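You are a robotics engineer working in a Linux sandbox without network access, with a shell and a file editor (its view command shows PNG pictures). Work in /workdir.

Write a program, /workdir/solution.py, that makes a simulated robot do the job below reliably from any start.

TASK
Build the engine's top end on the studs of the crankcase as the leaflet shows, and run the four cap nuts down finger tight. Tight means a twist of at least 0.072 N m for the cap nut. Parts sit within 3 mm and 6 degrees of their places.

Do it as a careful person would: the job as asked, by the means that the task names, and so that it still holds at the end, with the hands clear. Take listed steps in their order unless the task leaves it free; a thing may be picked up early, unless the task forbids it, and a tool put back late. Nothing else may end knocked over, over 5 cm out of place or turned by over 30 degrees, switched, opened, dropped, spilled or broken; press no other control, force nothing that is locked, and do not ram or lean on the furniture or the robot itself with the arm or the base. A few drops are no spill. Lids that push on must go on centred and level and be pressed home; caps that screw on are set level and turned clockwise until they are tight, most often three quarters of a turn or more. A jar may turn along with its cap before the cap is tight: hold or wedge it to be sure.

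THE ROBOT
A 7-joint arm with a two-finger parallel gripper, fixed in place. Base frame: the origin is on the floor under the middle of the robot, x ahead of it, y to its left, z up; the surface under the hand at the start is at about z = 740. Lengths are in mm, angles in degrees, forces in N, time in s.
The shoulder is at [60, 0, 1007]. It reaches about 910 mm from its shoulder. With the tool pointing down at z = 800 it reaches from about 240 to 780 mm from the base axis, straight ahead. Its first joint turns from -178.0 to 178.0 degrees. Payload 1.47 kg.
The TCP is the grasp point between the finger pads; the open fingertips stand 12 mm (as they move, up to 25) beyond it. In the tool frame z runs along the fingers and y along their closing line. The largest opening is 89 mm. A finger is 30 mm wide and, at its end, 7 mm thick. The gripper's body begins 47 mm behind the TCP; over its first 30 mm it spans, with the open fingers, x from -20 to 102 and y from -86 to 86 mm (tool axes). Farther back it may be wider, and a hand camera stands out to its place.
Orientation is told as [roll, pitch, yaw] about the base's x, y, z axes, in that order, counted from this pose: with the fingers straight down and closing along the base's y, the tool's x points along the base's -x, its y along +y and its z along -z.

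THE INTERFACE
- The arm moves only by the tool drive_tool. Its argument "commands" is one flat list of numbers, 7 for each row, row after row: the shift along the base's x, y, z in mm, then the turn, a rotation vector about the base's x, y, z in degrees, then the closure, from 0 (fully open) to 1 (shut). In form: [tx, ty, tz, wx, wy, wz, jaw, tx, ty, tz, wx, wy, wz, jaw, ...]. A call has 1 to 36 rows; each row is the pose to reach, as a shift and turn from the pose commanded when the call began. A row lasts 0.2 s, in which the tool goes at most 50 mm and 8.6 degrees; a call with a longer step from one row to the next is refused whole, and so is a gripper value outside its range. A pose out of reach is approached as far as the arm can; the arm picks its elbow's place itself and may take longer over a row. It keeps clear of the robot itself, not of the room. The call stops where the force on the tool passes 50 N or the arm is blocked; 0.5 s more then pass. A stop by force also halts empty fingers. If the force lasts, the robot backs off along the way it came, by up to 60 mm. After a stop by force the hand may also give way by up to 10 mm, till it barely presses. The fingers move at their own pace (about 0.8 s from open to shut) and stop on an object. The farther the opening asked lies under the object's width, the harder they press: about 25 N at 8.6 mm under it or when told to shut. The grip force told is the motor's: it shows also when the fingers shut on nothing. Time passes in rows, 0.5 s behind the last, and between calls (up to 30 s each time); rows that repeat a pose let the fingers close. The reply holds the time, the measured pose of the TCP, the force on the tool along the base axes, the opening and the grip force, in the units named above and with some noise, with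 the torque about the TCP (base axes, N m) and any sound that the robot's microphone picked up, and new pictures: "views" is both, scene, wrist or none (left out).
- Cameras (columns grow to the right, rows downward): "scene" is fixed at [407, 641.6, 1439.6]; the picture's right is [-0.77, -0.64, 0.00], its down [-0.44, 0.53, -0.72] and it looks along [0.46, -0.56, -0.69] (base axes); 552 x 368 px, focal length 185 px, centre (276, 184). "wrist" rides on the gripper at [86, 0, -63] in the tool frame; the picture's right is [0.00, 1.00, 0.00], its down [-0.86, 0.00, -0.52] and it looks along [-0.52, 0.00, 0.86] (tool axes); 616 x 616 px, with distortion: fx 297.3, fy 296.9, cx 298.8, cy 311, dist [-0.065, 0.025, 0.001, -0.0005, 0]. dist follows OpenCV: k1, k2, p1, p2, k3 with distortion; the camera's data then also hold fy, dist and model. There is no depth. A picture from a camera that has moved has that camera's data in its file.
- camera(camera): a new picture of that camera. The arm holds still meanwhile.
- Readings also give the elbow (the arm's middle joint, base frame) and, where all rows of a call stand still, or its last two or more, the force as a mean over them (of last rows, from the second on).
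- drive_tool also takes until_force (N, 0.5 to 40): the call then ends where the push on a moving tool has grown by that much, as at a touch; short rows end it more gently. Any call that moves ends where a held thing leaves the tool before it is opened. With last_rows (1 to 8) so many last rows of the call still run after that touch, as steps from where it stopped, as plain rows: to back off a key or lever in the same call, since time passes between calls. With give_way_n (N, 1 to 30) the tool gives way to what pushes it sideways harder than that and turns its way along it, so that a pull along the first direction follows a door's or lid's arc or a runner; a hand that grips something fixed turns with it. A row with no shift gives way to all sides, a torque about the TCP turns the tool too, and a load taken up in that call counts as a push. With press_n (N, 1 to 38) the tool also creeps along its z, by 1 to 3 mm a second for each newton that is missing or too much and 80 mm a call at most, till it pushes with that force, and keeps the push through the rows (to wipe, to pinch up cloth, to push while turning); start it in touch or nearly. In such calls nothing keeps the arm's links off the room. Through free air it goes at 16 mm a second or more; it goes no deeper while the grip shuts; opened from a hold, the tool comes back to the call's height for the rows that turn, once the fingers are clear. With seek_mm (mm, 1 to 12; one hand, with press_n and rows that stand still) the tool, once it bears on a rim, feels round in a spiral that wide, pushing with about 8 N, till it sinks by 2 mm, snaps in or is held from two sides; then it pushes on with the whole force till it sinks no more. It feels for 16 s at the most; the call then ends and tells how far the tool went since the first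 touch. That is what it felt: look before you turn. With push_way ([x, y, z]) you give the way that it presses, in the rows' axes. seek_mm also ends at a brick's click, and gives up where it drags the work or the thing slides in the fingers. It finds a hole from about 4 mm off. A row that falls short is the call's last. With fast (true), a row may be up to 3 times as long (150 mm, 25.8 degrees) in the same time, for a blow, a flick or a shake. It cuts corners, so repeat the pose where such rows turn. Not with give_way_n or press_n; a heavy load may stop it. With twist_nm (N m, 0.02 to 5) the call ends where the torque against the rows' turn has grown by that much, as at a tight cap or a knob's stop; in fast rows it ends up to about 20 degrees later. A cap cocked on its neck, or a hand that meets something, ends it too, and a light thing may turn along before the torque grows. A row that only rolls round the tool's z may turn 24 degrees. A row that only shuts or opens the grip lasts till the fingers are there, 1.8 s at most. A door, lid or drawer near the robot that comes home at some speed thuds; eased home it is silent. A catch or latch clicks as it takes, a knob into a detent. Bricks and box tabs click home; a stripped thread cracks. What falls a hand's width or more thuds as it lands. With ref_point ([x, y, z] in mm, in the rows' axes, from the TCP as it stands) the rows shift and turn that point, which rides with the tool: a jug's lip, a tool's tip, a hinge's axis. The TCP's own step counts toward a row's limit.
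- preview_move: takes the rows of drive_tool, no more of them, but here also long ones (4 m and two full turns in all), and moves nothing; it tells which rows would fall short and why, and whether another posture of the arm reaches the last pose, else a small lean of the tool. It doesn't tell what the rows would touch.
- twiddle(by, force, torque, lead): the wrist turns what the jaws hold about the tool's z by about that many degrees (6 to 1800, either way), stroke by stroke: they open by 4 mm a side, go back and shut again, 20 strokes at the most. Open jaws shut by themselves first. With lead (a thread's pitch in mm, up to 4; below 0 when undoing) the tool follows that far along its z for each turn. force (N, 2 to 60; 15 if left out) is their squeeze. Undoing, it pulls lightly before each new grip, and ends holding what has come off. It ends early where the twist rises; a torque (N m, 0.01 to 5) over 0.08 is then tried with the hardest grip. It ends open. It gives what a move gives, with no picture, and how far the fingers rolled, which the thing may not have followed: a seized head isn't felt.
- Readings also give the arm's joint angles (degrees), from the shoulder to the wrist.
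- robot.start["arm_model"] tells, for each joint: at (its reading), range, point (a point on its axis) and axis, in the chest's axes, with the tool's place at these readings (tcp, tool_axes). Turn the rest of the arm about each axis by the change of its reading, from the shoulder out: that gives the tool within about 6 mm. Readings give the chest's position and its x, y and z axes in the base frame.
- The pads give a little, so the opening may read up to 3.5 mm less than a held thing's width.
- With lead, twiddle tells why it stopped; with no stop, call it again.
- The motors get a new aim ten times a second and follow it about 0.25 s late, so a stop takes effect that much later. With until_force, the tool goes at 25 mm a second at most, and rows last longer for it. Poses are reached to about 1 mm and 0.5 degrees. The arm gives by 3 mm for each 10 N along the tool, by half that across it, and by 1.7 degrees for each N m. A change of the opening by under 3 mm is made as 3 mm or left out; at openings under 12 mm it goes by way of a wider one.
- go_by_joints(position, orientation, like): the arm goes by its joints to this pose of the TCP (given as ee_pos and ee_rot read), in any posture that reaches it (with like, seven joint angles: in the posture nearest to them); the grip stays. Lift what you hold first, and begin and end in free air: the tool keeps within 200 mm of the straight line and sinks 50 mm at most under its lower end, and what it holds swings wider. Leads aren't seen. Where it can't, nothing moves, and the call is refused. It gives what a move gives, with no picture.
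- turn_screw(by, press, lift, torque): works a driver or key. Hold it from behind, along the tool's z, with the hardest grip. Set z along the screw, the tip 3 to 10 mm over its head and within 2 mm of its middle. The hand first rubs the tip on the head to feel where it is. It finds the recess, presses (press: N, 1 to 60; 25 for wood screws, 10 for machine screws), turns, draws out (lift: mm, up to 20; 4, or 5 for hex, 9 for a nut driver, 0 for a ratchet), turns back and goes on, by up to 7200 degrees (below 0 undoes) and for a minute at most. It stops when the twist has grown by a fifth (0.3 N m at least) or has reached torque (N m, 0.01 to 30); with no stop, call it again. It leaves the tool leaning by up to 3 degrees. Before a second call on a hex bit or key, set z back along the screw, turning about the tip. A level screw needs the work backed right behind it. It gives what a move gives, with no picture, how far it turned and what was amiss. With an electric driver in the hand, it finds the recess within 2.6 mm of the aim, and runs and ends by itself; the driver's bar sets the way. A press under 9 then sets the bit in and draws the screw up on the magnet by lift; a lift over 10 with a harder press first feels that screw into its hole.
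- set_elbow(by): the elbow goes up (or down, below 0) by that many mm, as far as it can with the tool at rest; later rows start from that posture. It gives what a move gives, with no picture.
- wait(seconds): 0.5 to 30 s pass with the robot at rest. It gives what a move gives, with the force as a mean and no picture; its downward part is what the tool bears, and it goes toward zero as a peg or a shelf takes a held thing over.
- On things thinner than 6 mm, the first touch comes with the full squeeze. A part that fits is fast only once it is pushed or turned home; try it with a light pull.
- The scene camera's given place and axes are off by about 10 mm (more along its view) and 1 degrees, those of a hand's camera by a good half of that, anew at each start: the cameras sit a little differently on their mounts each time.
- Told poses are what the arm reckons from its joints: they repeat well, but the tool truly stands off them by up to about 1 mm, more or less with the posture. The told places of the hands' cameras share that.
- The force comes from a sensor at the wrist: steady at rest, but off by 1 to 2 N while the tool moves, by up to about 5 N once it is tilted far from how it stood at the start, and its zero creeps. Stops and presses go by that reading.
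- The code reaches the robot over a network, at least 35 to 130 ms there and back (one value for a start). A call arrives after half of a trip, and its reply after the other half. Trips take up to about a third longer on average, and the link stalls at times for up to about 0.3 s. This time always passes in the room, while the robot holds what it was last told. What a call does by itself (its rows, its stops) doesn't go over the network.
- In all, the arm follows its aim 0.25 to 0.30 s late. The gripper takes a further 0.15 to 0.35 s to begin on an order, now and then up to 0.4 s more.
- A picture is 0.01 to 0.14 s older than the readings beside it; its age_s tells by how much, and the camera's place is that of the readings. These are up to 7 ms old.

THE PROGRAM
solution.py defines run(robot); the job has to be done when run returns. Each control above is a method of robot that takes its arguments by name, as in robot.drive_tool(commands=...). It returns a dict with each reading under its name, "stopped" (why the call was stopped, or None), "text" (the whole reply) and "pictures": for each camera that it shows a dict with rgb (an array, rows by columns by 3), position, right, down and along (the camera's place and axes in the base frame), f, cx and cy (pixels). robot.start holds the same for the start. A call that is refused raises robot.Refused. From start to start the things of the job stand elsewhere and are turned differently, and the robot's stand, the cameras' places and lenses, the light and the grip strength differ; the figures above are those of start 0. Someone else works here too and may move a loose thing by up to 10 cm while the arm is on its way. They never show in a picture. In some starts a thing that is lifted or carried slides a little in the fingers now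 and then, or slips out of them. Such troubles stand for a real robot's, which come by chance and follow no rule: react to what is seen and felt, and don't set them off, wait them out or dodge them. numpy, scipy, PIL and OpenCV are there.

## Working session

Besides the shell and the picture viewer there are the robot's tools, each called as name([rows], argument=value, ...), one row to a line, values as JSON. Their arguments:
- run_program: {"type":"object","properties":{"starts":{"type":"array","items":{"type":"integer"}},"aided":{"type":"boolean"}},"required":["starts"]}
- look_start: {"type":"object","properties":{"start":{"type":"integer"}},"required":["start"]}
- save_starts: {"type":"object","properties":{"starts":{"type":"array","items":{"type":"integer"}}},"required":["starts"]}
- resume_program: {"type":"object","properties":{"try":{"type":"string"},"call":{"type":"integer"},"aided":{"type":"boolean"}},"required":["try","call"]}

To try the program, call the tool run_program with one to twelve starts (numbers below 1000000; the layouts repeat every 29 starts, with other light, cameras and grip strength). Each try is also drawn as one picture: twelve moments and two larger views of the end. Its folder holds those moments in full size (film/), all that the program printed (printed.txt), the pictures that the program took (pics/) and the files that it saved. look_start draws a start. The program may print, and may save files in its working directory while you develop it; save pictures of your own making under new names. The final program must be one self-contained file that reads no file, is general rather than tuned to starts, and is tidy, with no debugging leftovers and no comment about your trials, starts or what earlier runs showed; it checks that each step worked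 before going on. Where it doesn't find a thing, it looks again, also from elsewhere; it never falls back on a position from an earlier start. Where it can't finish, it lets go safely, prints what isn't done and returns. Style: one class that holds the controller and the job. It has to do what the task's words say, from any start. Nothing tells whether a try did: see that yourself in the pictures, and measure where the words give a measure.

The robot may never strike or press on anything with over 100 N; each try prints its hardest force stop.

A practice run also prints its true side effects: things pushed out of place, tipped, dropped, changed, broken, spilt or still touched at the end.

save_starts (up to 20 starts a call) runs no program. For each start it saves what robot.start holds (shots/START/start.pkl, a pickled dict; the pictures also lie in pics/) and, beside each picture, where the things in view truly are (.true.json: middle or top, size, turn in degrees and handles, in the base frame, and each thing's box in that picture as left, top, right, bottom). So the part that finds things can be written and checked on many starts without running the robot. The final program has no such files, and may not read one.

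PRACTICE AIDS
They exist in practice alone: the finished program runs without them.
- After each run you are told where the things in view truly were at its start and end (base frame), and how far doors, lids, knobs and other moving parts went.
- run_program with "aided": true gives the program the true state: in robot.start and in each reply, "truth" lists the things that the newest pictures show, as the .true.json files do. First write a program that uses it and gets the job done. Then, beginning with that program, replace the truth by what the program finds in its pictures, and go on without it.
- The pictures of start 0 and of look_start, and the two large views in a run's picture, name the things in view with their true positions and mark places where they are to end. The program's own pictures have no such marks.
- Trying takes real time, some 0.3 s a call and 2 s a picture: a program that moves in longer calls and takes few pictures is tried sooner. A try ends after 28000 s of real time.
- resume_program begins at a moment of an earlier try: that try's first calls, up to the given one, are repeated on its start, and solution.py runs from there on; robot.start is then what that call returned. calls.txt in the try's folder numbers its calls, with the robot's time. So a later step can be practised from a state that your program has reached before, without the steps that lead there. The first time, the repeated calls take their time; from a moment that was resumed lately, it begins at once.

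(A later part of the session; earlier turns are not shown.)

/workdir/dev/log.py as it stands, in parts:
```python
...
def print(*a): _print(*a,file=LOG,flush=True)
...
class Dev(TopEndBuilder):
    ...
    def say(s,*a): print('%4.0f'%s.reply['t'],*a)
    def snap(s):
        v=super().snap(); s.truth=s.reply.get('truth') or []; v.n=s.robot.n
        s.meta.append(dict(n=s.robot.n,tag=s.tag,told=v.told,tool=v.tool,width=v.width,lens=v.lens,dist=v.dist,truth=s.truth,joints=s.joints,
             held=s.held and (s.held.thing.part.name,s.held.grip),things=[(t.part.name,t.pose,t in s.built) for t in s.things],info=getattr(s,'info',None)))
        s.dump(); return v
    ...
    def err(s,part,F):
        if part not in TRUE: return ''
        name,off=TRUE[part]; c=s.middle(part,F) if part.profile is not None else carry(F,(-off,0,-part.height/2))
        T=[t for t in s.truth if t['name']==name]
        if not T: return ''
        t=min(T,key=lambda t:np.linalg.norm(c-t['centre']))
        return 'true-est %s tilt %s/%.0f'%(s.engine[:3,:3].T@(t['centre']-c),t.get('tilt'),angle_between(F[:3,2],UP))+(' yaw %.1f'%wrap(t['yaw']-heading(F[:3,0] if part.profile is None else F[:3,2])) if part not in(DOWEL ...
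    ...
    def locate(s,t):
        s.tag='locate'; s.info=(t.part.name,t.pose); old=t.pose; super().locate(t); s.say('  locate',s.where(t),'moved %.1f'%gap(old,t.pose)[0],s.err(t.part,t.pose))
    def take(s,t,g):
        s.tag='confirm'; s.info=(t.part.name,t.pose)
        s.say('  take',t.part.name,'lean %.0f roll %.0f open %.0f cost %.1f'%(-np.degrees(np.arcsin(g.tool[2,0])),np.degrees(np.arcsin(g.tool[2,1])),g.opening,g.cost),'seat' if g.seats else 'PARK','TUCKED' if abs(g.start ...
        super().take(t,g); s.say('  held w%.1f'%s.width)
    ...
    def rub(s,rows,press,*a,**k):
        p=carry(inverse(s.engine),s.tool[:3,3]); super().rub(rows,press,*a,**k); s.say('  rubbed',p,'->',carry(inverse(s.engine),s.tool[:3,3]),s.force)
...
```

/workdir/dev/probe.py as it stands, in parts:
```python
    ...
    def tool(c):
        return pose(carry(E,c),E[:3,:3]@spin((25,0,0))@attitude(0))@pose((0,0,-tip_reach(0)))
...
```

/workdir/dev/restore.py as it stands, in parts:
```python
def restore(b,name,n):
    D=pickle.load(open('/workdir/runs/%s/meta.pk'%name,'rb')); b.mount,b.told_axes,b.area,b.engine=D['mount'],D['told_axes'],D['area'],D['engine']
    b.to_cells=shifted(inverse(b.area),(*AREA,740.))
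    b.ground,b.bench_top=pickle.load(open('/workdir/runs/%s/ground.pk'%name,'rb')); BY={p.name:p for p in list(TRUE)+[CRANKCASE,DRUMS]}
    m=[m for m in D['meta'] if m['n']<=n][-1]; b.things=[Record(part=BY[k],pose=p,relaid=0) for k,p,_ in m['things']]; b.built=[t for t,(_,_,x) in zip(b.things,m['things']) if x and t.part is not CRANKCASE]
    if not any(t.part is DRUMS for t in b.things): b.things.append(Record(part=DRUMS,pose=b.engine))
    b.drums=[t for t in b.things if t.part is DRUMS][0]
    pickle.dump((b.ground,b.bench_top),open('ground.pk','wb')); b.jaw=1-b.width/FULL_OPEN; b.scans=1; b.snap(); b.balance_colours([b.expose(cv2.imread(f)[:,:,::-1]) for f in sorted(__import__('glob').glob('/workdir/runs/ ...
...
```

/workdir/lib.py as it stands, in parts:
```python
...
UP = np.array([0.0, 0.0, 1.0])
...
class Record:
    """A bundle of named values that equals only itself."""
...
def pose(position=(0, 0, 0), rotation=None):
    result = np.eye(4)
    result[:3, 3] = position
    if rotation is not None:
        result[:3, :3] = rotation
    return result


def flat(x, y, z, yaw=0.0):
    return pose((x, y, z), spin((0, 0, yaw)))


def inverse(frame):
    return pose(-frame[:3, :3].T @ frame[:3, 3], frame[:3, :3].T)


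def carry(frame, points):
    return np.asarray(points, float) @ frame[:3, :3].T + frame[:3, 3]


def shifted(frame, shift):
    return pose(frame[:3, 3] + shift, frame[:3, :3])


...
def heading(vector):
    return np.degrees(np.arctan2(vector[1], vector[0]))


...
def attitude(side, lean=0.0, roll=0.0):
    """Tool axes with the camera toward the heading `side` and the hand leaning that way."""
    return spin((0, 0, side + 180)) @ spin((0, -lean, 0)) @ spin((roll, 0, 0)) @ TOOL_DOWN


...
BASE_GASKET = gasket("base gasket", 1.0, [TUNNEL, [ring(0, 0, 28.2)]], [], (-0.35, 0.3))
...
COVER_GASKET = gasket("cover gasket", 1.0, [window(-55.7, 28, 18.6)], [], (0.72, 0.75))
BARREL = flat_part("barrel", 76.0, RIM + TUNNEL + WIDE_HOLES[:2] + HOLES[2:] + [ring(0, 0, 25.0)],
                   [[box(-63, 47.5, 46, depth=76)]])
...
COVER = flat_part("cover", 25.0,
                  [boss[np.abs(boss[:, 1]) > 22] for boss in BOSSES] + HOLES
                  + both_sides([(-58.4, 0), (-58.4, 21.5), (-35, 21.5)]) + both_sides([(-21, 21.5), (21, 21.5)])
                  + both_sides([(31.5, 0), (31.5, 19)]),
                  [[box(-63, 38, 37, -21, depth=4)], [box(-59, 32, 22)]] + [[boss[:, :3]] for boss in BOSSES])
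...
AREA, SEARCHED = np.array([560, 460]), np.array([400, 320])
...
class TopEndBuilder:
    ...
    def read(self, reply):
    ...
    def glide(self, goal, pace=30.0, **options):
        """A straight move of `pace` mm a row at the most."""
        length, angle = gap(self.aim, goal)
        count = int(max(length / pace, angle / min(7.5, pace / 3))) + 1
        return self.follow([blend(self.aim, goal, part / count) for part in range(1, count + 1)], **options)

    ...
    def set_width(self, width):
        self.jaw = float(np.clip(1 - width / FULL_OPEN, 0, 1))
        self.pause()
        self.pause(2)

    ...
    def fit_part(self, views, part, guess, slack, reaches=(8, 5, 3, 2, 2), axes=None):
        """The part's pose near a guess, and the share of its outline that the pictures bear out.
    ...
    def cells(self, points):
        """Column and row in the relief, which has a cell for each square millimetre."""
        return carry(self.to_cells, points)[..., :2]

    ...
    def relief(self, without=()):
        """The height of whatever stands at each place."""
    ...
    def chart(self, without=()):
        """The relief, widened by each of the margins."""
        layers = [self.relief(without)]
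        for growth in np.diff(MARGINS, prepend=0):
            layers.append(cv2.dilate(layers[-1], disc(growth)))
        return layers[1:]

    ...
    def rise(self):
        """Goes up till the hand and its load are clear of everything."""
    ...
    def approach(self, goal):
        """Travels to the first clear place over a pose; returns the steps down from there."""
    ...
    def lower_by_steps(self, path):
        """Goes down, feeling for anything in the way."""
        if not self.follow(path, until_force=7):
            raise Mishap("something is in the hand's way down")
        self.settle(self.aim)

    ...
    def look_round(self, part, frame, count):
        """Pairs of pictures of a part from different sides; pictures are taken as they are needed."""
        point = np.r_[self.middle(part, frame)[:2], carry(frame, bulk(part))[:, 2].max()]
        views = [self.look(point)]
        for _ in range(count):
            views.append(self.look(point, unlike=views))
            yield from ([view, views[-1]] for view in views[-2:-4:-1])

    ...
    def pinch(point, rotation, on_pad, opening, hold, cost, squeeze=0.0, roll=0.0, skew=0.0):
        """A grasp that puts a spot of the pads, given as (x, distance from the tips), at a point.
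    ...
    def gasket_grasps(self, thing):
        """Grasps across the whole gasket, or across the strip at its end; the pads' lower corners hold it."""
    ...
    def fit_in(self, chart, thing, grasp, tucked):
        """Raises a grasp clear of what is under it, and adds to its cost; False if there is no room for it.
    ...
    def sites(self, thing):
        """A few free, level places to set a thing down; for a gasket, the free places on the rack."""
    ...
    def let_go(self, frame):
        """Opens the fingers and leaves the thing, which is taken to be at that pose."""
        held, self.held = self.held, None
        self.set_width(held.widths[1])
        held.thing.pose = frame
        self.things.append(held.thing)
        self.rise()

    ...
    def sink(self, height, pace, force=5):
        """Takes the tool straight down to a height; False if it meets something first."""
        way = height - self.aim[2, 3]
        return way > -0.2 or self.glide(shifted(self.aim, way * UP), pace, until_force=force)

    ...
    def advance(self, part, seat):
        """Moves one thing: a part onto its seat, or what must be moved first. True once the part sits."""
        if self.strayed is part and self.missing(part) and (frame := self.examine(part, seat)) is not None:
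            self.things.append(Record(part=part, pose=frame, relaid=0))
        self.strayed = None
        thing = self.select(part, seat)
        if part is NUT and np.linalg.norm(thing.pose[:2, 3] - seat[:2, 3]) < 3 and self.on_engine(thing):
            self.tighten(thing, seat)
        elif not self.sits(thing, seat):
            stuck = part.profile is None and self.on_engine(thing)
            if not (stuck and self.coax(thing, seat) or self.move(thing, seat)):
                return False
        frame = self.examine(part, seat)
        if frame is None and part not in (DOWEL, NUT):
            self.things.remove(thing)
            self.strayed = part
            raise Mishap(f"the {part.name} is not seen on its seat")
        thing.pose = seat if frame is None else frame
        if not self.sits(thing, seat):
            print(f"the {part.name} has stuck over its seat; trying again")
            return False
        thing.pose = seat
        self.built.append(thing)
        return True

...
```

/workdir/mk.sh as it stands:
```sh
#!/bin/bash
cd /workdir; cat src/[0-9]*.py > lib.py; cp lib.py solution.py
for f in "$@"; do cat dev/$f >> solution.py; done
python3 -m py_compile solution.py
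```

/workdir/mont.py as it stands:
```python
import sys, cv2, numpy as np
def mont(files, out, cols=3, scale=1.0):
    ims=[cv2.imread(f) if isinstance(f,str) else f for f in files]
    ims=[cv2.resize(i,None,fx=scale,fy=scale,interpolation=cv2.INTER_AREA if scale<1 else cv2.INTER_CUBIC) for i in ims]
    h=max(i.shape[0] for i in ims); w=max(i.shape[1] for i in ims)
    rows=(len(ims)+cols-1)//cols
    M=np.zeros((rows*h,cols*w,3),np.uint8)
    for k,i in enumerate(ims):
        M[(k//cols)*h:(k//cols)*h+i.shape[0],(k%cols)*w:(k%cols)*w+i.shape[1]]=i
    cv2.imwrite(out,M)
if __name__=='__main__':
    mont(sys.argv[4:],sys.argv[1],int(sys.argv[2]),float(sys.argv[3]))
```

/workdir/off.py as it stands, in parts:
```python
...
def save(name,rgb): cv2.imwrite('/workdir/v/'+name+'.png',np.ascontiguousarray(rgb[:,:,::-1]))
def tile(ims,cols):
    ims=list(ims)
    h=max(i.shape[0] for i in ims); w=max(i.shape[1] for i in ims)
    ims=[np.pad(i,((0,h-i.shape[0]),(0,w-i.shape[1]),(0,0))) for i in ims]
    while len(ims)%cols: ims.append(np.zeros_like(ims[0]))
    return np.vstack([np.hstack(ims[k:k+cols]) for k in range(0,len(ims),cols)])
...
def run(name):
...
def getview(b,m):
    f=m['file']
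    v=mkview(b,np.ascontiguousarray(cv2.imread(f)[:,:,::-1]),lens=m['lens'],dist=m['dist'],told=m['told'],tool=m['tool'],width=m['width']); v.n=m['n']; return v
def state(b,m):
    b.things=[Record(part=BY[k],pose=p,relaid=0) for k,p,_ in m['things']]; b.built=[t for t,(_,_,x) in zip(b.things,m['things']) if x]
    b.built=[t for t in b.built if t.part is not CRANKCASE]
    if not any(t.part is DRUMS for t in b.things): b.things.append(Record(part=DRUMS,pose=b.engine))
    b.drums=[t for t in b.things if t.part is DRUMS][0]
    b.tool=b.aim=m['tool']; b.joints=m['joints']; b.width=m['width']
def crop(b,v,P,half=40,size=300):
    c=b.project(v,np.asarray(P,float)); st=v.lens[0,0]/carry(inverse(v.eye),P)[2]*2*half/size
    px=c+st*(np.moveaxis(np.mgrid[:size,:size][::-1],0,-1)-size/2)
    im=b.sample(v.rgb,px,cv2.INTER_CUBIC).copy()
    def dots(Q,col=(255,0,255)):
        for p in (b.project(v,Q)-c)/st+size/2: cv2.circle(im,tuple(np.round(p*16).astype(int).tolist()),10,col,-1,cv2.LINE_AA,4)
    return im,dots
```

```bash
cd /workdir; for d in runs/044*; do echo "$d: $(grep -v '^ *[0-9#]' $d/log.txt | cut -c1-70 | sed 's/; trying again//' | uniq -c | awk '{$1=$1};1' | tr '\n' '|')"; done; grep -v "^  *#" runs/044_start133/log.txt | sed -n '/== barrel/,$p' | cut -c1-170 | head -60
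```

```text
runs/044_start118: 1 the dowel has been moved|1 the dowel has stuck over its seat|1 the dowel has left the fingers|1 the cover gasket has left the fingers|1 The top end is built and its four cap nuts are tight.|1 real 2647 cpu 249 MB 347|
runs/044_start119: 1 the dowel has been moved|1 the fire ring gasket has stuck over its seat|1 The top end is built and its four cap nuts are tight.|1 real 2583 cpu 169 MB 334|
runs/044_start125: 1 the dowel has left the fingers|1 no barrel is in sight|1 the fire ring gasket has stuck over its seat|1 the camshaft is not where it was seen|1 the cover gasket has left the fingers|13 the cover gasket can't be got at|1 Stopped: the cover gasket can't be got at. Not fitted: cover gasket, c|1 real 2254 cpu 333 MB 359|
runs/044_start126: 1 the base gasket has stuck over its seat|1 The top end is built and its four cap nuts are tight.|1 real 2376 cpu 124 MB 301|
runs/044_start127: 1 the dowel has been moved|1 the dowel has stuck over its seat|1 The top end is built and its four cap nuts are tight.|1 real 2537 cpu 164 MB 333|
runs/044_start128: 1 the fingertips do not find the top of the cover|1 the camshaft has been moved|1 the fingers did not get the cap nut|1 The top end is built and its four cap nuts are tight.|1 real 2918 cpu 212 MB 334|
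runs/044_start129: 1 the dowel has left the fingers|2 the cap nut has left the fingers|1 The top end is built and its four cap nuts are tight.|1 real 2756 cpu 235 MB 363|
runs/044_start130: 1 the dowel has stuck over its seat|1 the fire ring gasket has left the fingers|1 the fire ring gasket has stuck over its seat|1 the cover has left the fingers|1 The top end is built and its four cap nuts are tight.|1 real 2668 cpu 166 MB 346|
runs/044_start132: 1 the camshaft has been moved|1 the fingers did not get the cover|1 the cap nut has been moved|1 the cap nut is not where it was seen|1 The top end is built and its four cap nuts are tight.|1 real 2585 cpu 157 MB 330|
runs/044_start133: 1 the dowel has left the fingers|1 there is no place to set the barrel down|1 the barrel has left the fingers|12 no barrel is in sight|1 Stopped: no barrel is in sight. Not fitted: barrel, dowel, dowel, fire|1 real 2445 cpu 684 MB 378|
runs/044_start135: 1 the dowel is not where it was seen|2 the camshaft has been moved|1 the cap nut does not run down|1 The top end is built and its four cap nuts are tight.|1 real 2722 cpu 217 MB 333|
 642 == barrel #286 real 803
 655   locate barrel [304, -167, 76] r669 moved 0.4 true-est [-1.   0.1 -0.1] tilt 0/1 yaw 0.4
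 655   take barrel lean -0 roll -1 open 37 cost 4.2 seat 
 669   confirm 0.92 [-0.3  0.3  0.2] true-est [-1.   0.1 -0.1] tilt 0/1 yaw 0.4
 680   held w25.7
 688   inspect [ 0.1 -0.1  0.4] [-0.6 -0.2 -0.9] true-est [-1.  -0.4 -0.7] tilt 0/0 yaw -0.1
there is no place to set the barrel down; trying again
the barrel has left the fingers; trying again
 789 stock bk0.79 rk0.73 hd0.97 cr0.95 ft0.86 ct0.88 ct0.49 ct0.90 ct0.88 ct0.83 ct0.69 dl0.65 dl0.64
 832 stock bk0.78 rk0.74 hd0.97 cr0.96 ft0.86 ct0.90 ct0.68 ct0.90 ct0.90 ct0.84 ct0.60 dl0.73 dl0.69
 866   fitted 0.42 [ 0.7  0.6 54.6] tilt 2.5
 872   fitted 0.38 [ 0.1  0.5 34.1] tilt 3.7
 872   fitted 0.36 [-1.2 -0.7 -2.2] tilt 1.2
 881   fitted 0.37 [ 0.8  0.3 78. ] tilt 2.7
 881   fitted 0.44 [-0.1 -0.2 54.5] tilt 0.2
 883   fitted 0.47 [  0.1  -0.6 118.9] tilt 0.8
 883   fitted 0.38 [-0.5 -0.1  0.4] tilt 2.3
 883   examined None true-est [ -54.1 -151.2  -68. ] tilt 90/0 yaw -177.0
no barrel is in sight; trying again
 938 stock bk0.76 rk0.74 hd0.98 cr0.97 ft0.87 ct0.91 ct0.66 ct0.89 ct0.88 ct0.81 dl0.70 dl0.58
 978 stock bk0.74 rk0.78 hd0.96 cr0.98 ft0.90 ct0.91 ct0.68 ct0.90 ct0.89 ct0.82 dl0.70 dl0.68
no barrel is in sight; trying again
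1062 stock bk0.81 rk0.75 hd0.97 cr0.96 ft0.86 ct0.91 ct0.48 ct0.90 ct0.88 ct0.76 ct0.63 dl0.71 dl0.64
1106 stock bk0.80 rk0.72 hd0.97 cr0.97 ft0.86 ct0.90 ct0.45 ct0.91 ct0.89 ct0.87 ct0.61 dl0.76 dl0.71
no barrel is in sight; trying again
1200 stock bk0.74 rk0.67 hd0.93 cr0.96 ft0.83 ct0.87 ct0.72 ct0.90 ct0.83 ct0.83 ct0.62 dl0.68 dl0.60
1241 stock bk0.76 rk0.70 hd0.97 cr0.97 ft0.87 ct0.92 ct0.60 ct0.91 ct0.90 ct0.84 dl0.68 dl0.65
no barrel is in sight; trying again
1318 stock bk0.73 rk0.78 hd0.93 cr0.93 ft0.86 ct0.90 ct0.53 ct0.90 ct0.87 ct0.86 ct0.77 dl0.79 dl0.69
1363 stock bk0.76 rk0.72 hd0.95 cr0.96 ft0.88 ct0.90 ct0.67 ct0.91 ct0.89 ct0.86 ct0.61 dl0.77 dl0.75
no barrel is in sight; trying again
1441 stock bk0.75 rk0.80 hd0.96 cr0.93 ft0.86 ct0.89 ct0.54 ct0.90 ct0.87 ct0.84 dl0.73 dl0.62
1481 stock bk0.77 rk0.72 hd0.96 cr0.97 ft0.89 ct0.90 ct0.69 ct0.91 ct0.90 ct0.84 dl0.72 dl0.69
no barrel is in sight; trying again
1562 stock bk0.76 rk0.81 hd0.96 cr0.89 ft0.86 ct0.92 ct0.63 ct0.89 ct0.89 ct0.82 dl0.71 dl0.67
1602 stock bk0.78 rk0.72 hd0.96 cr0.95 ft0.87 ct0.92 ct0.67 ct0.91 ct0.90 ct0.83 dl0.76 dl0.67
no barrel is in sight; trying again
1678 stock bk0.72 rk0.76 hd0.97 cr0.91 ft0.89 ct0.92 ct0.55 ct0.90 ct0.88 ct0.77 ct0.63 dl0.73 dl0.70
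1714 stock bk0.75 rk0.83 hd0.96 cr0.96 ft0.90 ct0.93 ct0.67 ct0.91 ct0.89 ct0.83 dl0.71 dl0.71
no barrel is in sight; trying again
1802 stock bk0.78 rk0.74 hd0.96 cr0.93 ft0.85 ct0.89 ct0.48 ct0.90 ct0.87 ct0.83 ct0.64 dl0.66 dl0.59
1846 stock bk0.76 rk0.74 hd0.96 cr0.95 ft0.85 ct0.90 ct0.68 ct0.91 ct0.89 ct0.84 dl0.73 dl0.66
no barrel is in sight; trying again
1918 stock bk0.80 rk0.72 hd0.96 cr0.96 ft0.89 ct0.91 ct0.63 ct0.89 ct0.87 ct0.83 dl0.72 dl0.66
1960 stock bk0.77 rk0.78 hd0.96 cr0.97 ft0.90 ct0.92 ct0.69 ct0.89 ct0.90 ct0.83 dl0.75 dl0.69
no barrel is in sight; trying again
2044 stock bk0.76 rk0.84 hd0.98 cr0.95 ft0.87 ct0.92 ct0.44 ct0.90 ct0.89 ct0.87 dl0.74 dl0.68
2089 stock bk0.78 rk0.84 hd0.97 cr0.97 ft0.87 ct0.90 ct0.68 ct0.90 ct0.89 ct0.87 dl0.77 dl0.74
no barrel is in sight; trying again
2168 stock bk0.71 rk0.74 hd0.94 cr0.95 ft0.87 ct0.90 ct0.55 ct0.90 ct0.86 ct0.81 dl0.71 dl0.69
2208 stock bk0.76 rk0.79 hd0.93 cr0.95 ft0.90 ct0.91 ct0.70 ct0.90 ct0.88 ct0.81 dl0.72 dl0.70
no barrel is in sight; trying again
Stopped: no barrel is in sight. Not fitted: barrel, dowel, dowel, fire ring gasket, head, camshaft, cover gasket, cover, cap nut, cap nut, cap nut, cap nut.
real 2445 cpu 684 MB 378
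```

```bash
cd /workdir; sed -n '/== cover gasket/,$p' runs/044_start125/log.txt | cut -c1-190 | head -50
```

```text
1167 == cover gasket #573 real 1434
1185   locate cover gasket [-231, 76, 13] r718 moved 0.6 true-est [0.3 0.6 0.1] tilt 0/1 yaw -0.4
1185   take cover gasket lean -0 roll 1 open 84 cost 1.9 seat 
1198   confirm 0.83 [ 0.3  0.1 -0.2] true-est [0.3 0.6 0.1] tilt 0/1 yaw -0.4
1210   held w74.0
      #598 drive z1041.1 F[-0.3, -0.7, -1.2] w70.7 stopped in row 7: the held thing left the tool; the commanded pose is now the measured one {"joints allow a turn about the tool's z of": [2
the cover gasket has left the fingers; trying again
1272 stock bk0.98 rk0.70 cr0.89 ct0.85 ct0.90 ct0.86 ct0.85 ct0.86
1291   locate cover gasket [-199, 47, 8] r677 moved 0.3 true-est [-0.  -0.1 -0.3] tilt 6/5 yaw -0.4
the cover gasket can't be got at; trying again
1344 stock bk0.97 rk0.75 cr0.88 ct0.85 ct0.89 ct0.87 ct0.87 ct0.79
1363   locate cover gasket [-199, 47, 8] r677 moved 0.2 true-est [-0.3  0.  -0.3] tilt 6/5 yaw -0.3
the cover gasket can't be got at; trying again
1421 stock bk0.98 rk0.79 cr0.88 ct0.86 ct0.90 ct0.85 ct0.83 ct0.81
1442   locate cover gasket [-199, 47, 8] r677 moved 0.9 true-est [ 0.1  0.  -0.2] tilt 6/5 yaw -0.4
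the cover gasket can't be got at; trying again
1505 stock bk0.95 rk0.67 cr0.87 ct0.85 ct0.89 ct0.88 ct0.81 ct0.81
1524   locate cover gasket [-199, 47, 8] r677 moved 0.6 true-est [-0.2 -0.1 -0.2] tilt 6/5 yaw -0.3
the cover gasket can't be got at; trying again
1568 stock bk0.95 rk0.82 cr0.89 ct0.88 ct0.90 ct0.85 ct0.84 ct0.82
1586   locate cover gasket [-199, 47, 8] r677 moved 0.7 true-est [-0.1 -0.  -0.1] tilt 6/5 yaw -0.4
the cover gasket can't be got at; trying again
1636 stock bk0.95 rk0.67 cr0.89 ct0.87 ct0.87 ct0.90 ct0.87 ct0.76
1655   locate cover gasket [-199, 47, 8] r677 moved 0.6 true-est [-0.1 -0.  -0.2] tilt 6/5 yaw -0.4
the cover gasket can't be got at; trying again
1718 stock bk0.95 rk0.83 cr0.90 ct0.87 ct0.88 ct0.86 ct0.84 ct0.78
1737   locate cover gasket [-199, 47, 8] r677 moved 0.6 true-est [ 0.  -0.  -0.3] tilt 6/5 yaw -0.4
the cover gasket can't be got at; trying again
1794 stock bk0.98 rk0.80 cr0.85 ct0.83 ct0.87 ct0.84 ct0.88 ct0.80
1813   locate cover gasket [-199, 47, 8] r677 moved 0.3 true-est [-0.1 -0.  -0.4] tilt 6/5 yaw -0.4
the cover gasket can't be got at; trying again
1868 stock bk0.98 rk0.69 cr0.89 ct0.85 ct0.90 ct0.86 ct0.86 ct0.84
1889   locate cover gasket [-199, 47, 8] r677 moved 0.3 true-est [ 0.1  0.  -0.4] tilt 6/5 yaw -0.4
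the cover gasket can't be got at; trying again
1938 stock bk0.97 rk0.76 cr0.87 ct0.87 ct0.89 ct0.87 ct0.87 ct0.80
1969   locate cover gasket [-199, 47, 8] r677 moved 0.8 true-est [ 0.2  0.3 -0.2] tilt 6/5 yaw 0.5
the cover gasket can't be got at; trying again
2026 stock bk0.98 rk0.76 cr0.88 ct0.85 ct0.90 ct0.84 ct0.83 ct0.82
2047   locate cover gasket [-199, 48, 8] r677 moved 0.6 true-est [-0.1 -0.2 -0.3] tilt 6/5 yaw -0.4
the cover gasket can't be got at; trying again
2103 stock bk0.97 rk0.74 cr0.88 ct0.86 ct0.89 ct0.88 ct0.87 ct0.78
2124   locate cover gasket [-199, 47, 8] r677 moved 0.7 true-est [-0.1 -0.1 -0.4] tilt 6/5 yaw -0.3
the cover gasket can't be got at; trying again
2168 stock bk0.98 rk0.82 cr0.89 ct0.88 ct0.88 ct0.86 ct0.85 ct0.83
2189   locate cover gasket [-199, 47, 8] r677 moved 0.6 true-est [-0.1  0.  -0.2] tilt 6/5 yaw -0.4
the cover gasket can't be got at; trying again
Stopped: the cover gasket can't be got at. Not fitted: cover gasket, cover, cap nut, cap nut, cap nut, cap nut.
real 2254 cpu 333 MB 359
```

```bash
cd /workdir; cat > /tmp/sl.py <<'E'
import glob,re
for f in sorted(glob.glob('/workdir/runs/0[34]*/log.txt')):
    L=open(f).read().split('\n')
    for i,l in enumerate(L):
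        m=re.match(r'the (.*) has left the fingers',l)
        if m and m[1] not in('dowel','cap nut'):
            z=[re.search(r'z([\d.]+)',x)[1] for x in L[max(0,i-3):i] if 'left the tool' in x]
            nx=[x for x in L[i:i+40] if re.search(r'(locate %s \[|examined)'%m[1],x)][:1]
            pv=[x for x in L[:i] if 'locate %s ['%m[1] in x][-1:]
            print(f.split('/')[-2],m[1],z,re.search(r'\[.*?\]',pv[0])[0] if pv else '','->',re.sub(r' +',' ',nx[0])[:120] if nx else '')
E
python3 /tmp/sl.py; grep -c . runs/0[34]*/log.txt | wc -l; sed -n '/^31[0-9] /p;/^32[0-9] /p' runs/044_start133/moves.txt | cut -c1-230
```

```text
033_start1 head ['827.0'] [247, 104, 53] ->  975 locate head [248, 107, 53] r701 moved 0.3 true-est [-0.6 0.2 -1. ] tilt 0/0 yaw -0.0
033_start8 fire ring gasket ['797.6'] [-243, -54, 14] ->  733 locate fire ring gasket [-246, -53, 14] r525 moved 1.4 true-est [-0.1 -0.5 0. ] tilt 0/0 yaw 0.1
042_start89 head ['1020.8'] [251, -23, 52] ->  878 locate head [251, -27, 51] r473 moved 0.9 true-est [ 0.6 -0.7 0.9] tilt 0/0 yaw 0.5
042_start90 base gasket ['985.2'] [-237, -123, 13] ->  612 examined True true-est [-7.6 8.1 39.5] tilt 47/0 yaw 11.0
044_start118 cover gasket ['1040.6'] [-239, 97, 13] -> 1230 examined True true-est [ 0.5 -0.9 0. ] tilt 0/0 yaw 0.1
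044_start125 cover gasket ['1041.1'] [-231, 76, 13] -> 1291 locate cover gasket [-199, 47, 8] r677 moved 0.3 true-est [-0. -0.1 -0.3] tilt 6/5 yaw -0.4
044_start130 fire ring gasket ['901.4'] [-241, -41, 13] ->  737 locate fire ring gasket [-233, -40, 13] r743 moved 1.0 true-est [-0.2 -0.5 0.7] tilt 0/0 yaw -0.2
044_start130 cover ['1052.2'] [105, 192, 25] -> 1163 locate cover [61, 144, 25] r647 moved 0.5 true-est [-0. -0. -0.2] tilt 0/0 yaw -0.0
044_start133 barrel ['1013.6'] [304, -167, 76] ->  883 examined None true-est [ -54.1 -151.2 -68. ] tilt 90/0 yaw -177.0
68
310 drive_tool 1 {'views': 'wrist'} t 688.4 [645.9, 220.6, 1098.5] [-0.4, 0.0, -44.8] F [0.48, 0.79, -7.28] w 25.7 28.0 q [17.6, 44.2, 9.9, 30.7, -7.3, 105.8, -112.5]
311 drive_tool 5 {'until_force': 20} t 690.2 [643.2, 220.5, 1109.6] [0.2, -0.2, -44.8] F [0.1, 0.8, -7.1] w 25.7 27.7 q [18.5, 45.3, 8.1, 26.8, -6.2, 107.9, -112.9]
312 drive_tool 22 {} t 696.5 [347.1, 261.2, 1136.1] [5.8, 19.5, 169.0] F [0.3, 1.0, -7.0] w 25.7 28.2 q [52.1, -20.5, 2.0, 112.6, -19.5, 85.1, 67.2]
313 drive_tool 2 {} t 697.5 [323.3, 249.5, 1119.6] [-0.2, 21.0, 154.9] F [-0.1, 1.0, -7.6] w 25.7 28.0 q [50.3, -26.5, 4.9, 120.5, -18.6, 82.4, 81.8]
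314 drive_tool 4 {} t 699.0 [323.9, 249.8, 1019.6] [0.0, 21.1, 154.8] F [0.0, 0.9, -7.4] w 25.7 27.3 q [50.8, -26.4, 4.0, 136.3, -20.6, 67.5, 87.3]
315 drive_tool 1 {'views': 'wrist'} t 699.9 [323.9, 249.9, 1019.9] [0.0, 21.1, 154.8] F [0.07, 0.84, -7.35] w 25.7 27.7 q [50.8, -26.4, 4.0, 136.3, -20.6, 67.5, 87.2]
316 drive_tool 22 {} t 705.3 [499.8, 446.5, 1019.4] [0.4, 21.1, -65.2] F [0.7, 0.7, -7.1] w 25.7 28.0 q [42.9, 25.5, -6.2, 77.8, 24.3, 73.1, -83.8]
317 drive_tool 1 {'views': 'wrist'} t 706.2 [500.8, 446.7, 1019.9] [-0.3, 21.4, -65.4] F [0.46, 0.85, -7.13] w 25.7 27.9 q [42.5, 26.1, -6.1, 76.8, 24.6, 74.1, -83.7]
318 drive_tool 22 {} t 711.6 [620.2, 317.5, 1017.0] [2.1, 19.3, 146.9] F [-0.1, 0.8, -7.4] w 25.7 28.4 q [63.0, 35.7, -41.4, 71.2, 5.0, 73.0, 61.2]
319 drive_tool 1 {} t 712.6 [626.0, 312.2, 1019.6] [0.1, 21.0, 139.8] F [0.0, 0.8, -7.3] w 25.7 28.4 q [63.6, 36.6, -43.1, 70.7, 4.7, 72.9, 67.6]
320 go_by_joints 0 {'position': [626.2932471006981, 312.085600407867, 1019.1976625650822], 'orientation': [0.0, 21.200000000000017, 139.5510265799311], 'like': [35.94702545529246, 30.701184169473475, -0.011609571432126783, 69.9116
321 drive_tool 1 {'views': 'wrist'} t 715.3 [626.1, 312.5, 1019.4] [0.1, 21.4, 139.7] F [0.17, 0.84, -7.54] w 25.7 28.0 q [36.2, 30.6, -0.2, 70.1, -21.4, 75.2, 81.1]
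322 drive_tool 3 {} t 716.9 [626.2, 312.4, 1094.2] [0.2, 21.4, 139.7] F [-0.1, 0.9, -7.0] w 25.7 27.8 q [36.9, 34.2, -0.5, 52.4, -20.5, 88.6, 76.4]
323 drive_tool 21 {} t 722.2 [440.1, 142.2, 1094.5] [-0.2, 21.0, -90.3] F [0.3, 0.6, -7.7] w 25.7 28.0 q [11.7, -18.3, -2.4, 117.6, 20.5, 77.9, -84.2]
324 drive_tool 3 {} t 723.5 [439.9, 142.3, 1020.0] [-0.1, 21.0, -90.3] F [0.4, 0.8, -7.5] w 25.7 27.5 q [12.1, -17.7, -2.1, 129.0, 22.0, 66.5, -88.1]
325 drive_tool 1 {'views': 'wrist'} t 724.4 [440.0, 142.6, 1019.7] [-0.1, 21.0, -90.3] F [0.49, 0.85, -7.38] w 25.7 28.4 q [12.1, -17.6, -2.1, 129.0, 22.0, 66.4, -88.1]
326 drive_tool 22 {} t 728.9 [528.9, 35.7, 1013.6] [6.1, 10.1, 148.4] F [0.6, 0.7, 0.1] w 0.0 21.7 q [-2.3, -4.5, 11.3, 115.5, -11.3, 65.6, 45.5]
327 drive_tool 1 {} t 730.1 [528.5, 35.6, 1038.8] [6.1, 10.1, 148.5] F [0.1, 0.8, -0.1] w 0.0 21.4 q [-2.2, -5.1, 11.2, 112.2, -10.9, 69.5, 44.6]
328 drive_tool 12 {} t 733.2 [323.7, 250.0, 1019.1] [0.2, 21.2, 154.7] F [-0.1, 1.0, -0.6] w 0.0 21.1 q [17.1, -31.9, 32.2, 137.0, -4.3, 64.1, 73.2]
329 go_by_joints 0 {'position': [323.7350188532623, 249.85590634206088, 1019.1976625650814], 'orientation': [0.0, 21.199999999999992, 154.67747674495837], 'like': [55.737282974256594, -26.146548004325805, -0.004938256759414298, 13
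```

```bash
cd /workdir; cat dev/restore.py; cat dev/x.py; grep -n "take base gasket" -A4 runs/044_start1{19,26,32}/log.txt | cut -c1-150; grep -n "== base gasket" runs/044*/log.txt
```

```text
def restore(b,name,n):
    D=pickle.load(open('/workdir/runs/%s/meta.pk'%name,'rb')); b.mount,b.told_axes,b.area,b.engine=D['mount'],D['told_axes'],D['area'],D['engine']
    b.to_cells=shifted(inverse(b.area),(*AREA,740.))
    b.ground,b.bench_top=pickle.load(open('/workdir/runs/%s/ground.pk'%name,'rb')); BY={p.name:p for p in list(TRUE)+[CRANKCASE,DRUMS]}
    m=[m for m in D['meta'] if m['n']<=n][-1]; b.things=[Record(part=BY[k],pose=p,relaid=0) for k,p,_ in m['things']]; b.built=[t for t,(_,_,x) in zip(b.things,m['things']) if x and t.part is not CRANKCASE]
    if not any(t.part is DRUMS for t in b.things): b.things.append(Record(part=DRUMS,pose=b.engine))
    b.drums=[t for t in b.things if t.part is DRUMS][0]
    pickle.dump((b.ground,b.bench_top),open('ground.pk','wb')); b.jaw=1-b.width/FULL_OPEN; b.scans=1; b.snap(); b.balance_colours([b.expose(cv2.imread(f)[:,:,::-1]) for f in sorted(__import__('glob').glob('/workdir/runs/%s/pics/*_wrist.png'%name))[4:12]])
def which(robot,runs):
    import glob
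    for f in sorted(glob.glob('/workdir/runs/%s_start*/meta.pk'%runs)):
        if np.allclose(pickle.load(open(f,'rb'))['start']['ee_pos'],robot.start['ee_pos'],atol=.5): return f.split('/')[-2]
def run(robot):
    cv2.setNumThreads(1); b=Dev(robot); print(b.arm.limits)
    try:
        for P,a0,a1 in (((450,0,1050),(0,0),(170,0)),((300,100,1030),(100,-20),(-100,-30)),((640,-200,1030),(-150,-20),(90,-40)),((250,-200,1040),(140,-20),(-60,20))):
            A=pose(P,attitude(*a0)); B=pose(P,attitude(*a1)); qa,qb=b.solve(A),b.solve(B)
            b.swing(A,qa); way=b.crossing(Record(tool=b.aim,joints=b.joints),Record(tool=B,joints=qb)); b.follow([w.tool for w in way[1:]])
            print('plan',qb); b.say('got ',b.joints,b.reply['elbow'],b.forward(qb)[1][3])
            for by in (200,):
                r=b.call('set_elbow',by=by); b.say('elbow',b.joints,b.reply['elbow'],gap(b.tool,B),r['stopped'],[l for l in r['text'].split('\n') if 'elbow' in l])
    except Exception: print(traceback.format_exc())
runs/044_start119/log.txt:35: 483   take base gasket lean 35 roll 0 open 84 cost 3.4 seat 
runs/044_start119/log.txt-36- 497   confirm 0.71 [-0.  -0.4  0.1] true-est [ 0.1 -0.3  1.2] tilt 0/0 yaw 0.4
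runs/044_start119/log.txt-37- 509   held w74.1
runs/044_start119/log.txt-38- 514   inspect [0. 0. 0.] [0. 0. 0.] true-est [1.3 0.2 1.8] tilt 1/0 yaw -0.0
runs/044_start119/log.txt-39- 529   lowered to +0.5 [-0.5  0.6 -0.6]
--
runs/044_start126/log.txt:32: 341   take base gasket lean -45 roll -0 open 84 cost 4.9 seat 
runs/044_start126/log.txt-33- 354   confirm 0.91 [ 0.1  0.1 -0.1] true-est [ 0.3 -0.1  0.4] tilt 0/0 yaw 0.4
runs/044_start126/log.txt-34- 363   held w73.9
runs/044_start126/log.txt-35- 369   inspect [0. 0. 0.] [0. 0. 0.] true-est [-0.1  0.2  0.2] tilt 1/0 yaw -0.1
runs/044_start126/log.txt-36-      #186 drive z867.0 F[0.6, -2.8, -0.3] w73.9 stopped in row 7: the force on the tool changed by as much as was asked;
--
runs/044_start132/log.txt:24: 276   take base gasket lean 35 roll -0 open 84 cost 3.6 seat 
runs/044_start132/log.txt-25- 290   confirm 0.79 [ 0.  -0.4  0. ] true-est [ 0.4  0.7 -0.1] tilt 0/0 yaw 0.1
runs/044_start132/log.txt-26- 299   held w74.1
runs/044_start132/log.txt-27- 305   inspect [0. 0. 0.] [0. 0. 0.] true-est [ 1.6 -0.1 -0.2] tilt 1/0 yaw -0.1
runs/044_start132/log.txt-28- 320   lowered to +0.2 [-0.9 -0.6  0.4]
runs/044_start118/log.txt:34: 474 == base gasket #201 real 725
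runs/044_start119/log.txt:27: 412 == base gasket #170 real 649
runs/044_start125/log.txt:30: 427 == base gasket #182 real 717
runs/044_start126/log.txt:23: 266 == base gasket #122 real 439
runs/044_start127/log.txt:27: 384 == base gasket #161 real 616
runs/044_start128/log.txt:28: 420 == base gasket #174 real 648
runs/044_start129/log.txt:36: 514 == base gasket #213 real 762
runs/044_start130/log.txt:22: 276 == base gasket #124 real 459
runs/044_start132/log.txt:22: 267 == base gasket #120 real 444
runs/044_start133/log.txt:35: 504 == base gasket #200 real 680
runs/044_start135/log.txt:22: 279 == base gasket #125 real 435
```

```bash
cd /workdir; cat > /tmp/v1.py <<'E'
import sys; sys.path.insert(0,'/workdir')
from off import *
b=run('044_start125'); ims=[]
for m in [m for m in b.M if m['tag']=='locate' and m['n']>598][:2]:
    v=getview(b,m); im,d=crop(b,v,m['info'][1][:3,3],110,500); d(carry(m['info'][1],COVER_GASKET.lines[:,:3])); ims.append(im); print(m['n'])
save('v1',tile(ims,2))
E
python3 /tmp/v1.py
```

```text
627
629
```

View /workdir/v/v1.png

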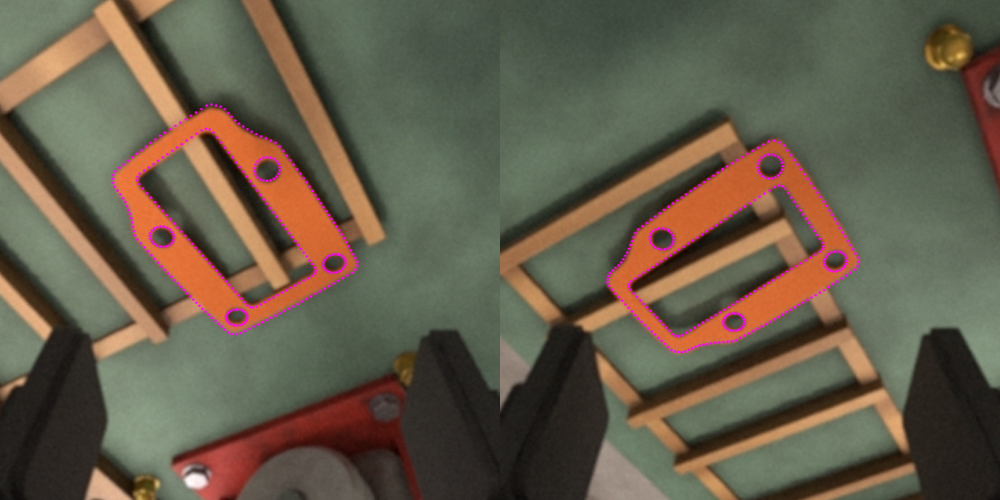

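```bash
cd /workdir; cat > dev/x.py <<'E'

def run(robot):
    cv2.setNumThreads(1); b=Dev(robot)
    try:
        restore(b,'044_start132',120)
        t=[t for t in b.things if t.part is BASE_GASKET][0]; b.locate(t)
        ch=b.chart([t]); g=next(b.gasket_grasps(t)); assert b.fit_in(ch,t,g,False); g.seats=False
        fake=Record(part=COVER,pose=t.pose); sites=b.sites(fake); print([s[:3,3] for s in sites])
        b.take(t,g)
        rest=flat(*sites[0][:2,3],741,heading(t.pose[:3,0]))@pose((12,0,0)); tool=shifted(rest@inverse(g.grip),5*UP)
        b.lower_by_steps(b.approach(tool)); b.let_go(rest)
        def relocate():
            V=next(b.look_round(t.part,t.pose,1)); F,sh=b.fit_part(V,t.part,t.pose,(4,4,.5,.3,.3,5)); t.pose=F; b.say('at',F[:3,3],sh,b.err(t.part,F))
        for name,pt,side,lean,op,hold,press in (('across',(-5,0),0,0,80,74,3),('across',(-5,0),0,0,80,74,12),('corner',(10,0),0,20,80,74,5),('corner',(10,0),0,8,80,74,15),
                ('strip',(33.3,0),90,0,18,10,4),('strip',(33.3,0),90,15,18,10,6),('strip',(33.3,0),90,5,18,10,20)):
            relocate()
            g=b.pinch(carry(t.pose,(*pt,-1)),t.pose[:3,:3]@attitude(side,lean),(15*np.sign(lean),0),op,hold,0)
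            b.set_width(op); b.lower_by_steps(b.approach(shifted(g.tool,5*UP))); b.sink(g.tool[2,3]-8,1,2); z0=b.tool[2,3]
            b.rub(np.zeros((6,6)),press); b.say(name,lean,'touch %+.1f'%(z0-g.tool[2,3]),'pressed %+.1f'%(b.tool[2,3]-g.tool[2,3]),b.force)
            b.set_width(hold-3.5); b.say('  shut',b.width,b.reply['gripper_force'],b.force,b.tool[2,3]-g.tool[2,3])
            b.glide(shifted(b.aim,30*UP),2); b.snap(); b.say('  lifted',b.width,b.reply['gripper_force'],[(x['centre'],x.get('tilt')) for x in b.truth if x['name']=='base gasket'])
            b.glide(shifted(g.tool,3*UP),3,until_force=4); b.set_width(op); b.rise()
    except Exception: print(traceback.format_exc())
E
./mk.sh log.py restore.py x.py
```

```text
(no output)
```

resume_program(try="044_start132", call=120, aided=true)

```text
start 132: the program ran to its end; ended at 306 s after 23 calls; force stops 0; side effects: top base gasket is still touched; picture: runs/045_start132/film.png
truly, at the start (base frame, mm): new cylinder barrel middle [394.0, -177.0, 778.0], turned -107.0 degrees; new cylinder head middle [527.0, -153.0, 766.0], turned -77.0 degrees; finned cam cover middle [647.0, -94.0, 752.0], turned 79.0 degrees; base gasket middle [351.0, 316.0, 753.0], turned -91.0 degrees; fire ring gasket middle [463.0, 313.0, 753.0], turned -91.0 degrees; cover gasket middle [577.0, 311.0, 753.0], turned -92.0 degrees; hollow dowel middle [652.0, 165.0, 748.0], turned -18.0 degrees; hollow dowel middle [312.0, 182.0, 748.0], turned -146.0 degrees; hollow dowel middle [640.0, 86.0, 748.0], turned -163.0 degrees; new camshaft middle [497.0, 207.0, 755.0], turned -137.0 degrees; cap nut middle [582.0, 313.0, 746.0], turned 41.0 degrees; cap nut middle [373.0, 60.0, 760.0],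 turned 151.0 degrees; cap nut middle [329.0, 255.0, 760.0], turned 140.0 degrees; cap nut middle [391.0, -274.0, 748.0], turned 53.0 degrees; dowel block middle [380.0, 57.0, 749.0], turned -90.0 degrees
truly, at the end (base frame, mm): new cylinder barrel middle [394.0, -177.0, 778.0], turned -107.0 degrees; new cylinder head middle [527.0, -153.0, 766.0], turned -77.0 degrees; finned cam cover middle [647.0, -94.0, 752.0], turned 79.0 degrees; base gasket middle [351.0, 316.0, 854.0], turned -91.0 degrees; fire ring gasket middle [463.0, 313.0, 753.0], turned -91.0 degrees; cover gasket middle [577.0, 311.0, 753.0], turned -92.0 degrees; hollow dowel middle [312.0, 182.0, 748.0], turned -146.0 degrees; new camshaft middle [497.0, 207.0, 755.0], turned -137.0 degrees; cap nut middle [582.0, 313.0, 746.0], turned 41.0 degrees; cap nut middle [329.0, 255.0, 760.0], turned 140.0 degrees; cap nut middle [391.0, -274.0, 748.0], turned 53.0 degrees; gasket rest middle [463.0, 313.0, 746.0], turned -91.0 degrees; dowel block middle [380.0, 57.0, 749.0], turned -90.0 degrees
```

```bash
cd /workdir; cut -c1-170 $(ls -d runs/045*)/log.txt
```

```text
 281   locate base gasket [-253, -178, 14] r420 moved 1.0 true-est [ 0.6  0.8 -0.2] tilt 0/0 yaw 0.1
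[]
 281   take base gasket lean 0 roll 0 open 84 cost 0.4 PARK 
 297   confirm 0.86 [-0.4 -0.1 -0.2] true-est [ 0.6  0.8 -0.2] tilt 0/0 yaw 0.1
 306   held w74.1
Traceback (most recent call last):
  File "solution.py", line 2256, in run
    rest=flat(*sites[0][:2,3],741,heading(t.pose[:3,0]))@pose((12,0,0)); tool=shifted(rest@inverse(g.grip),5*UP)
               ~~~~~^^^
IndexError: list index out of range
```

```bash
cd /workdir; cat > /tmp/v2.py <<'E'
import sys; sys.path.insert(0,'/workdir')
from off import *
ims=[]
for r in ('044_start132','044_start133','044_start125','044_start127'):
    b=run(r); m=[m for m in b.M if m['tag']=='locate'][0]; state(b,m)
    rel=b.relief(); im=cv2.applyColorMap(np.uint8(np.clip((rel-740)*4,0,255)),cv2.COLORMAP_VIRIDIS)[:,:,::-1].copy(); im[b.bench_top==0]//=2
    c=b.cells(b.shoulder).astype(int)
    for R in (300,680): cv2.circle(im,tuple(c.tolist()),R,(255,255,255),2)
    cv2.rectangle(im,tuple((AREA-SEARCHED).tolist()),tuple((AREA+SEARCHED).tolist()),(255,0,0),2)
    for p,col in ((BARREL,(255,0,0)),(COVER,(0,255,0))):
        t=[t for t in b.things if t.part is p][0]
        for s in b.sites(t): cv2.circle(im,tuple(b.cells(s[:3,3]).astype(int).tolist()),12,col,3)
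    ims.append(cv2.resize(im[::-1],None,fx=.5,fy=.5,interpolation=cv2.INTER_AREA))
save('v2',tile(ims,2))
E
python3 /tmp/v2.py
```

```text
(no output)
```

View /workdir/v/v2.png

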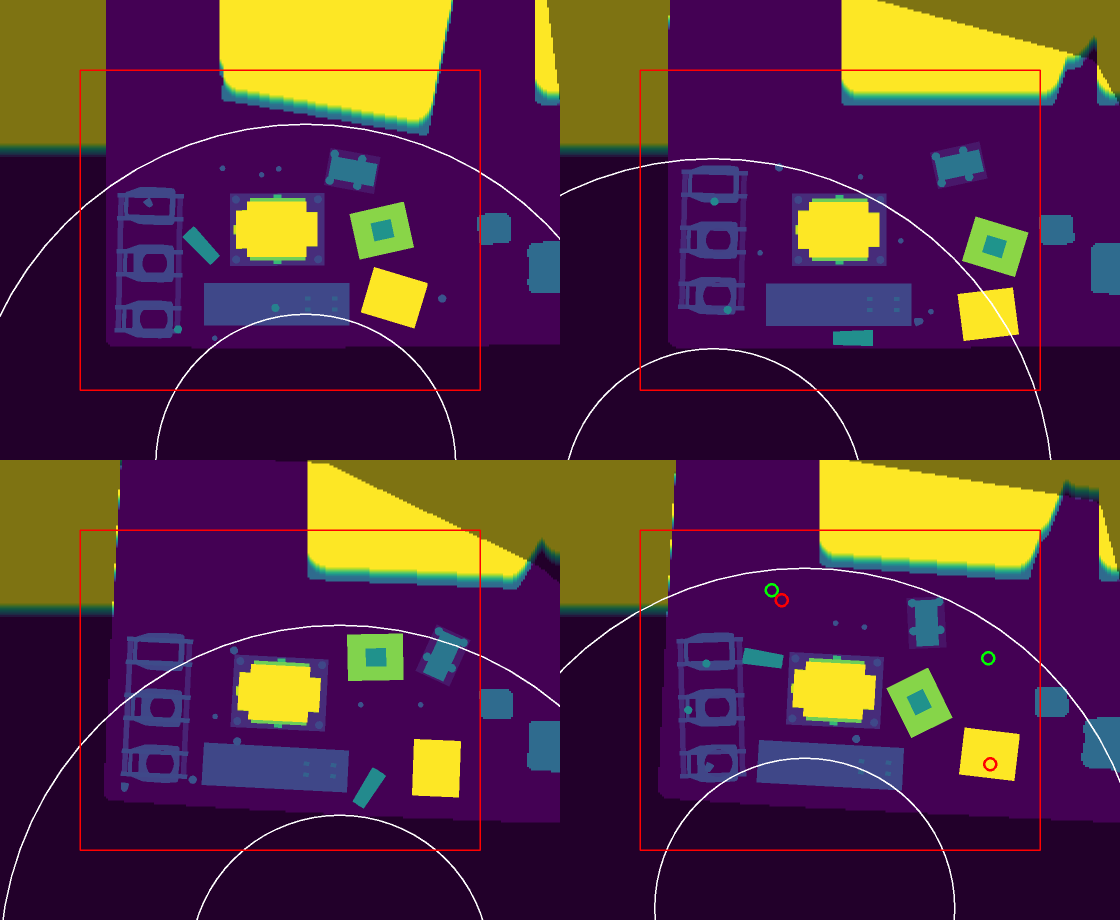

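```bash
cd /workdir; sed -i "s/044_start132',120/044_start127',161/" dev/x.py; ./mk.sh log.py restore.py x.py
```

```text
(no output)
```

resume_program(try="044_start127", call=161, aided=true)

```text
start 127: the program ran to its end; ended at 432 s after 25 calls; force stops 0; side effects: top base gasket is still touched; picture: runs/046_start127/film.png
truly, at the start (base frame, mm): new cylinder barrel middle [43.0, -480.0, 778.0], turned -139.0 degrees; new cylinder head middle [212.0, -445.0, 766.0], turned -16.0 degrees; finned cam cover middle [322.0, -563.0, 752.0], turned -39.0 degrees; base gasket middle [399.0, -56.0, 753.0], turned -131.0 degrees; fire ring gasket middle [484.0, -128.0, 753.0], turned -131.0 degrees; cover gasket middle [569.0, -201.0, 753.0], turned -131.0 degrees; hollow dowel middle [515.0, -467.0, 748.0], turned -127.0 degrees; hollow dowel middle [398.0, -465.0, 748.0], turned -154.0 degrees; hollow dowel middle [549.0, -416.0, 748.0], turned 78.0 degrees; hollow dowel middle [442.0, -427.0, 748.0], turned 131.0 degrees; new camshaft middle [486.0, -271.0, 755.0], turned -141.0 degrees; cap nut middle [399.0, -47.0, 748.0], turned -100.0 degrees; cap nut middle [555.0, -181.0, 762.0], turned 134.0 degrees; cap nut middle [244.0, -303.0, 748.0], turned -138.0 degrees; cap nut middle [511.0, -92.0, 762.0], turned 95.0 degrees
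truly, at the end (base frame, mm): new cylinder barrel middle [43.0, -480.0, 778.0], turned -139.0 degrees; new cylinder head middle [212.0, -445.0, 766.0], turned -16.0 degrees; finned cam cover middle [322.0, -563.0, 752.0], turned -39.0 degrees; base gasket middle [399.0, -56.0, 854.0], turned -131.0 degrees; fire ring gasket middle [484.0, -128.0, 753.0], turned -131.0 degrees; cover gasket middle [569.0, -201.0, 753.0], turned -131.0 degrees; new camshaft middle [486.0, -271.0, 755.0], turned -141.0 degrees; cap nut middle [555.0, -181.0, 762.0], turned 134.0 degrees; cap nut middle [511.0, -92.0, 762.0], turned 95.0 degrees; gasket rest middle [484.0, -129.0, 746.0], turned -131.0 degrees; dowel block middle [238.0, -228.0, 749.0], turned -135.0 degrees
```

```bash
cd /workdir; grep -v "^  *#" $(ls -d runs/046*)/log.txt | cut -c1-170
```

```text
 402   locate base gasket [-243, -146, 13] r337 moved 0.3 true-est [0.1 0.2 0.2] tilt 0/0 yaw -0.6
[array([ 584.6, -373.3,  740. ]), array([ 153.5, -577.2,  740. ])]
 402   take base gasket lean -0 roll 0 open 84 cost 0.4 PARK 
 418   confirm 0.86 [-0.3 -0.   0.1] true-est [0.1 0.2 0.2] tilt 0/0 yaw -0.6
 432   held w73.5
Traceback (most recent call last):
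  File "solution.py", line 2257, in run
    b.lower_by_steps(b.approach(tool)); b.let_go(rest)
                     ~~~~~~~~~~^^^^^^
  File "solution.py", line 1192, in approach
    self.travel(path[-1])
    ~~~~~~~~~~~^^^^^^^^^^
  File "solution.py", line 1142, in travel
    up, across, down = self.route(goal)
                       ~~~~~~~~~~^^^^^^
  File "solution.py", line 1133, in route
    across = self.crossing(up[-1], down[-1])
  File "solution.py", line 1109, in crossing
    errors = [step.tool @ inverse(self.forward(step.joints)[0]) for step in (start, end)]
                                  ~~~~~~~~~~~~^^^^^^^^^^^^^
  File "solution.py", line 384, in forward
    for point, axis, angle in zip(self.arm.points, self.arm.axes, joints - self.arm.at):
                                                                  ~~~~~~~^~~~~~~~~~~~~
TypeError: unsupported operand type(s) for -: 'NoneType' and 'float'
```

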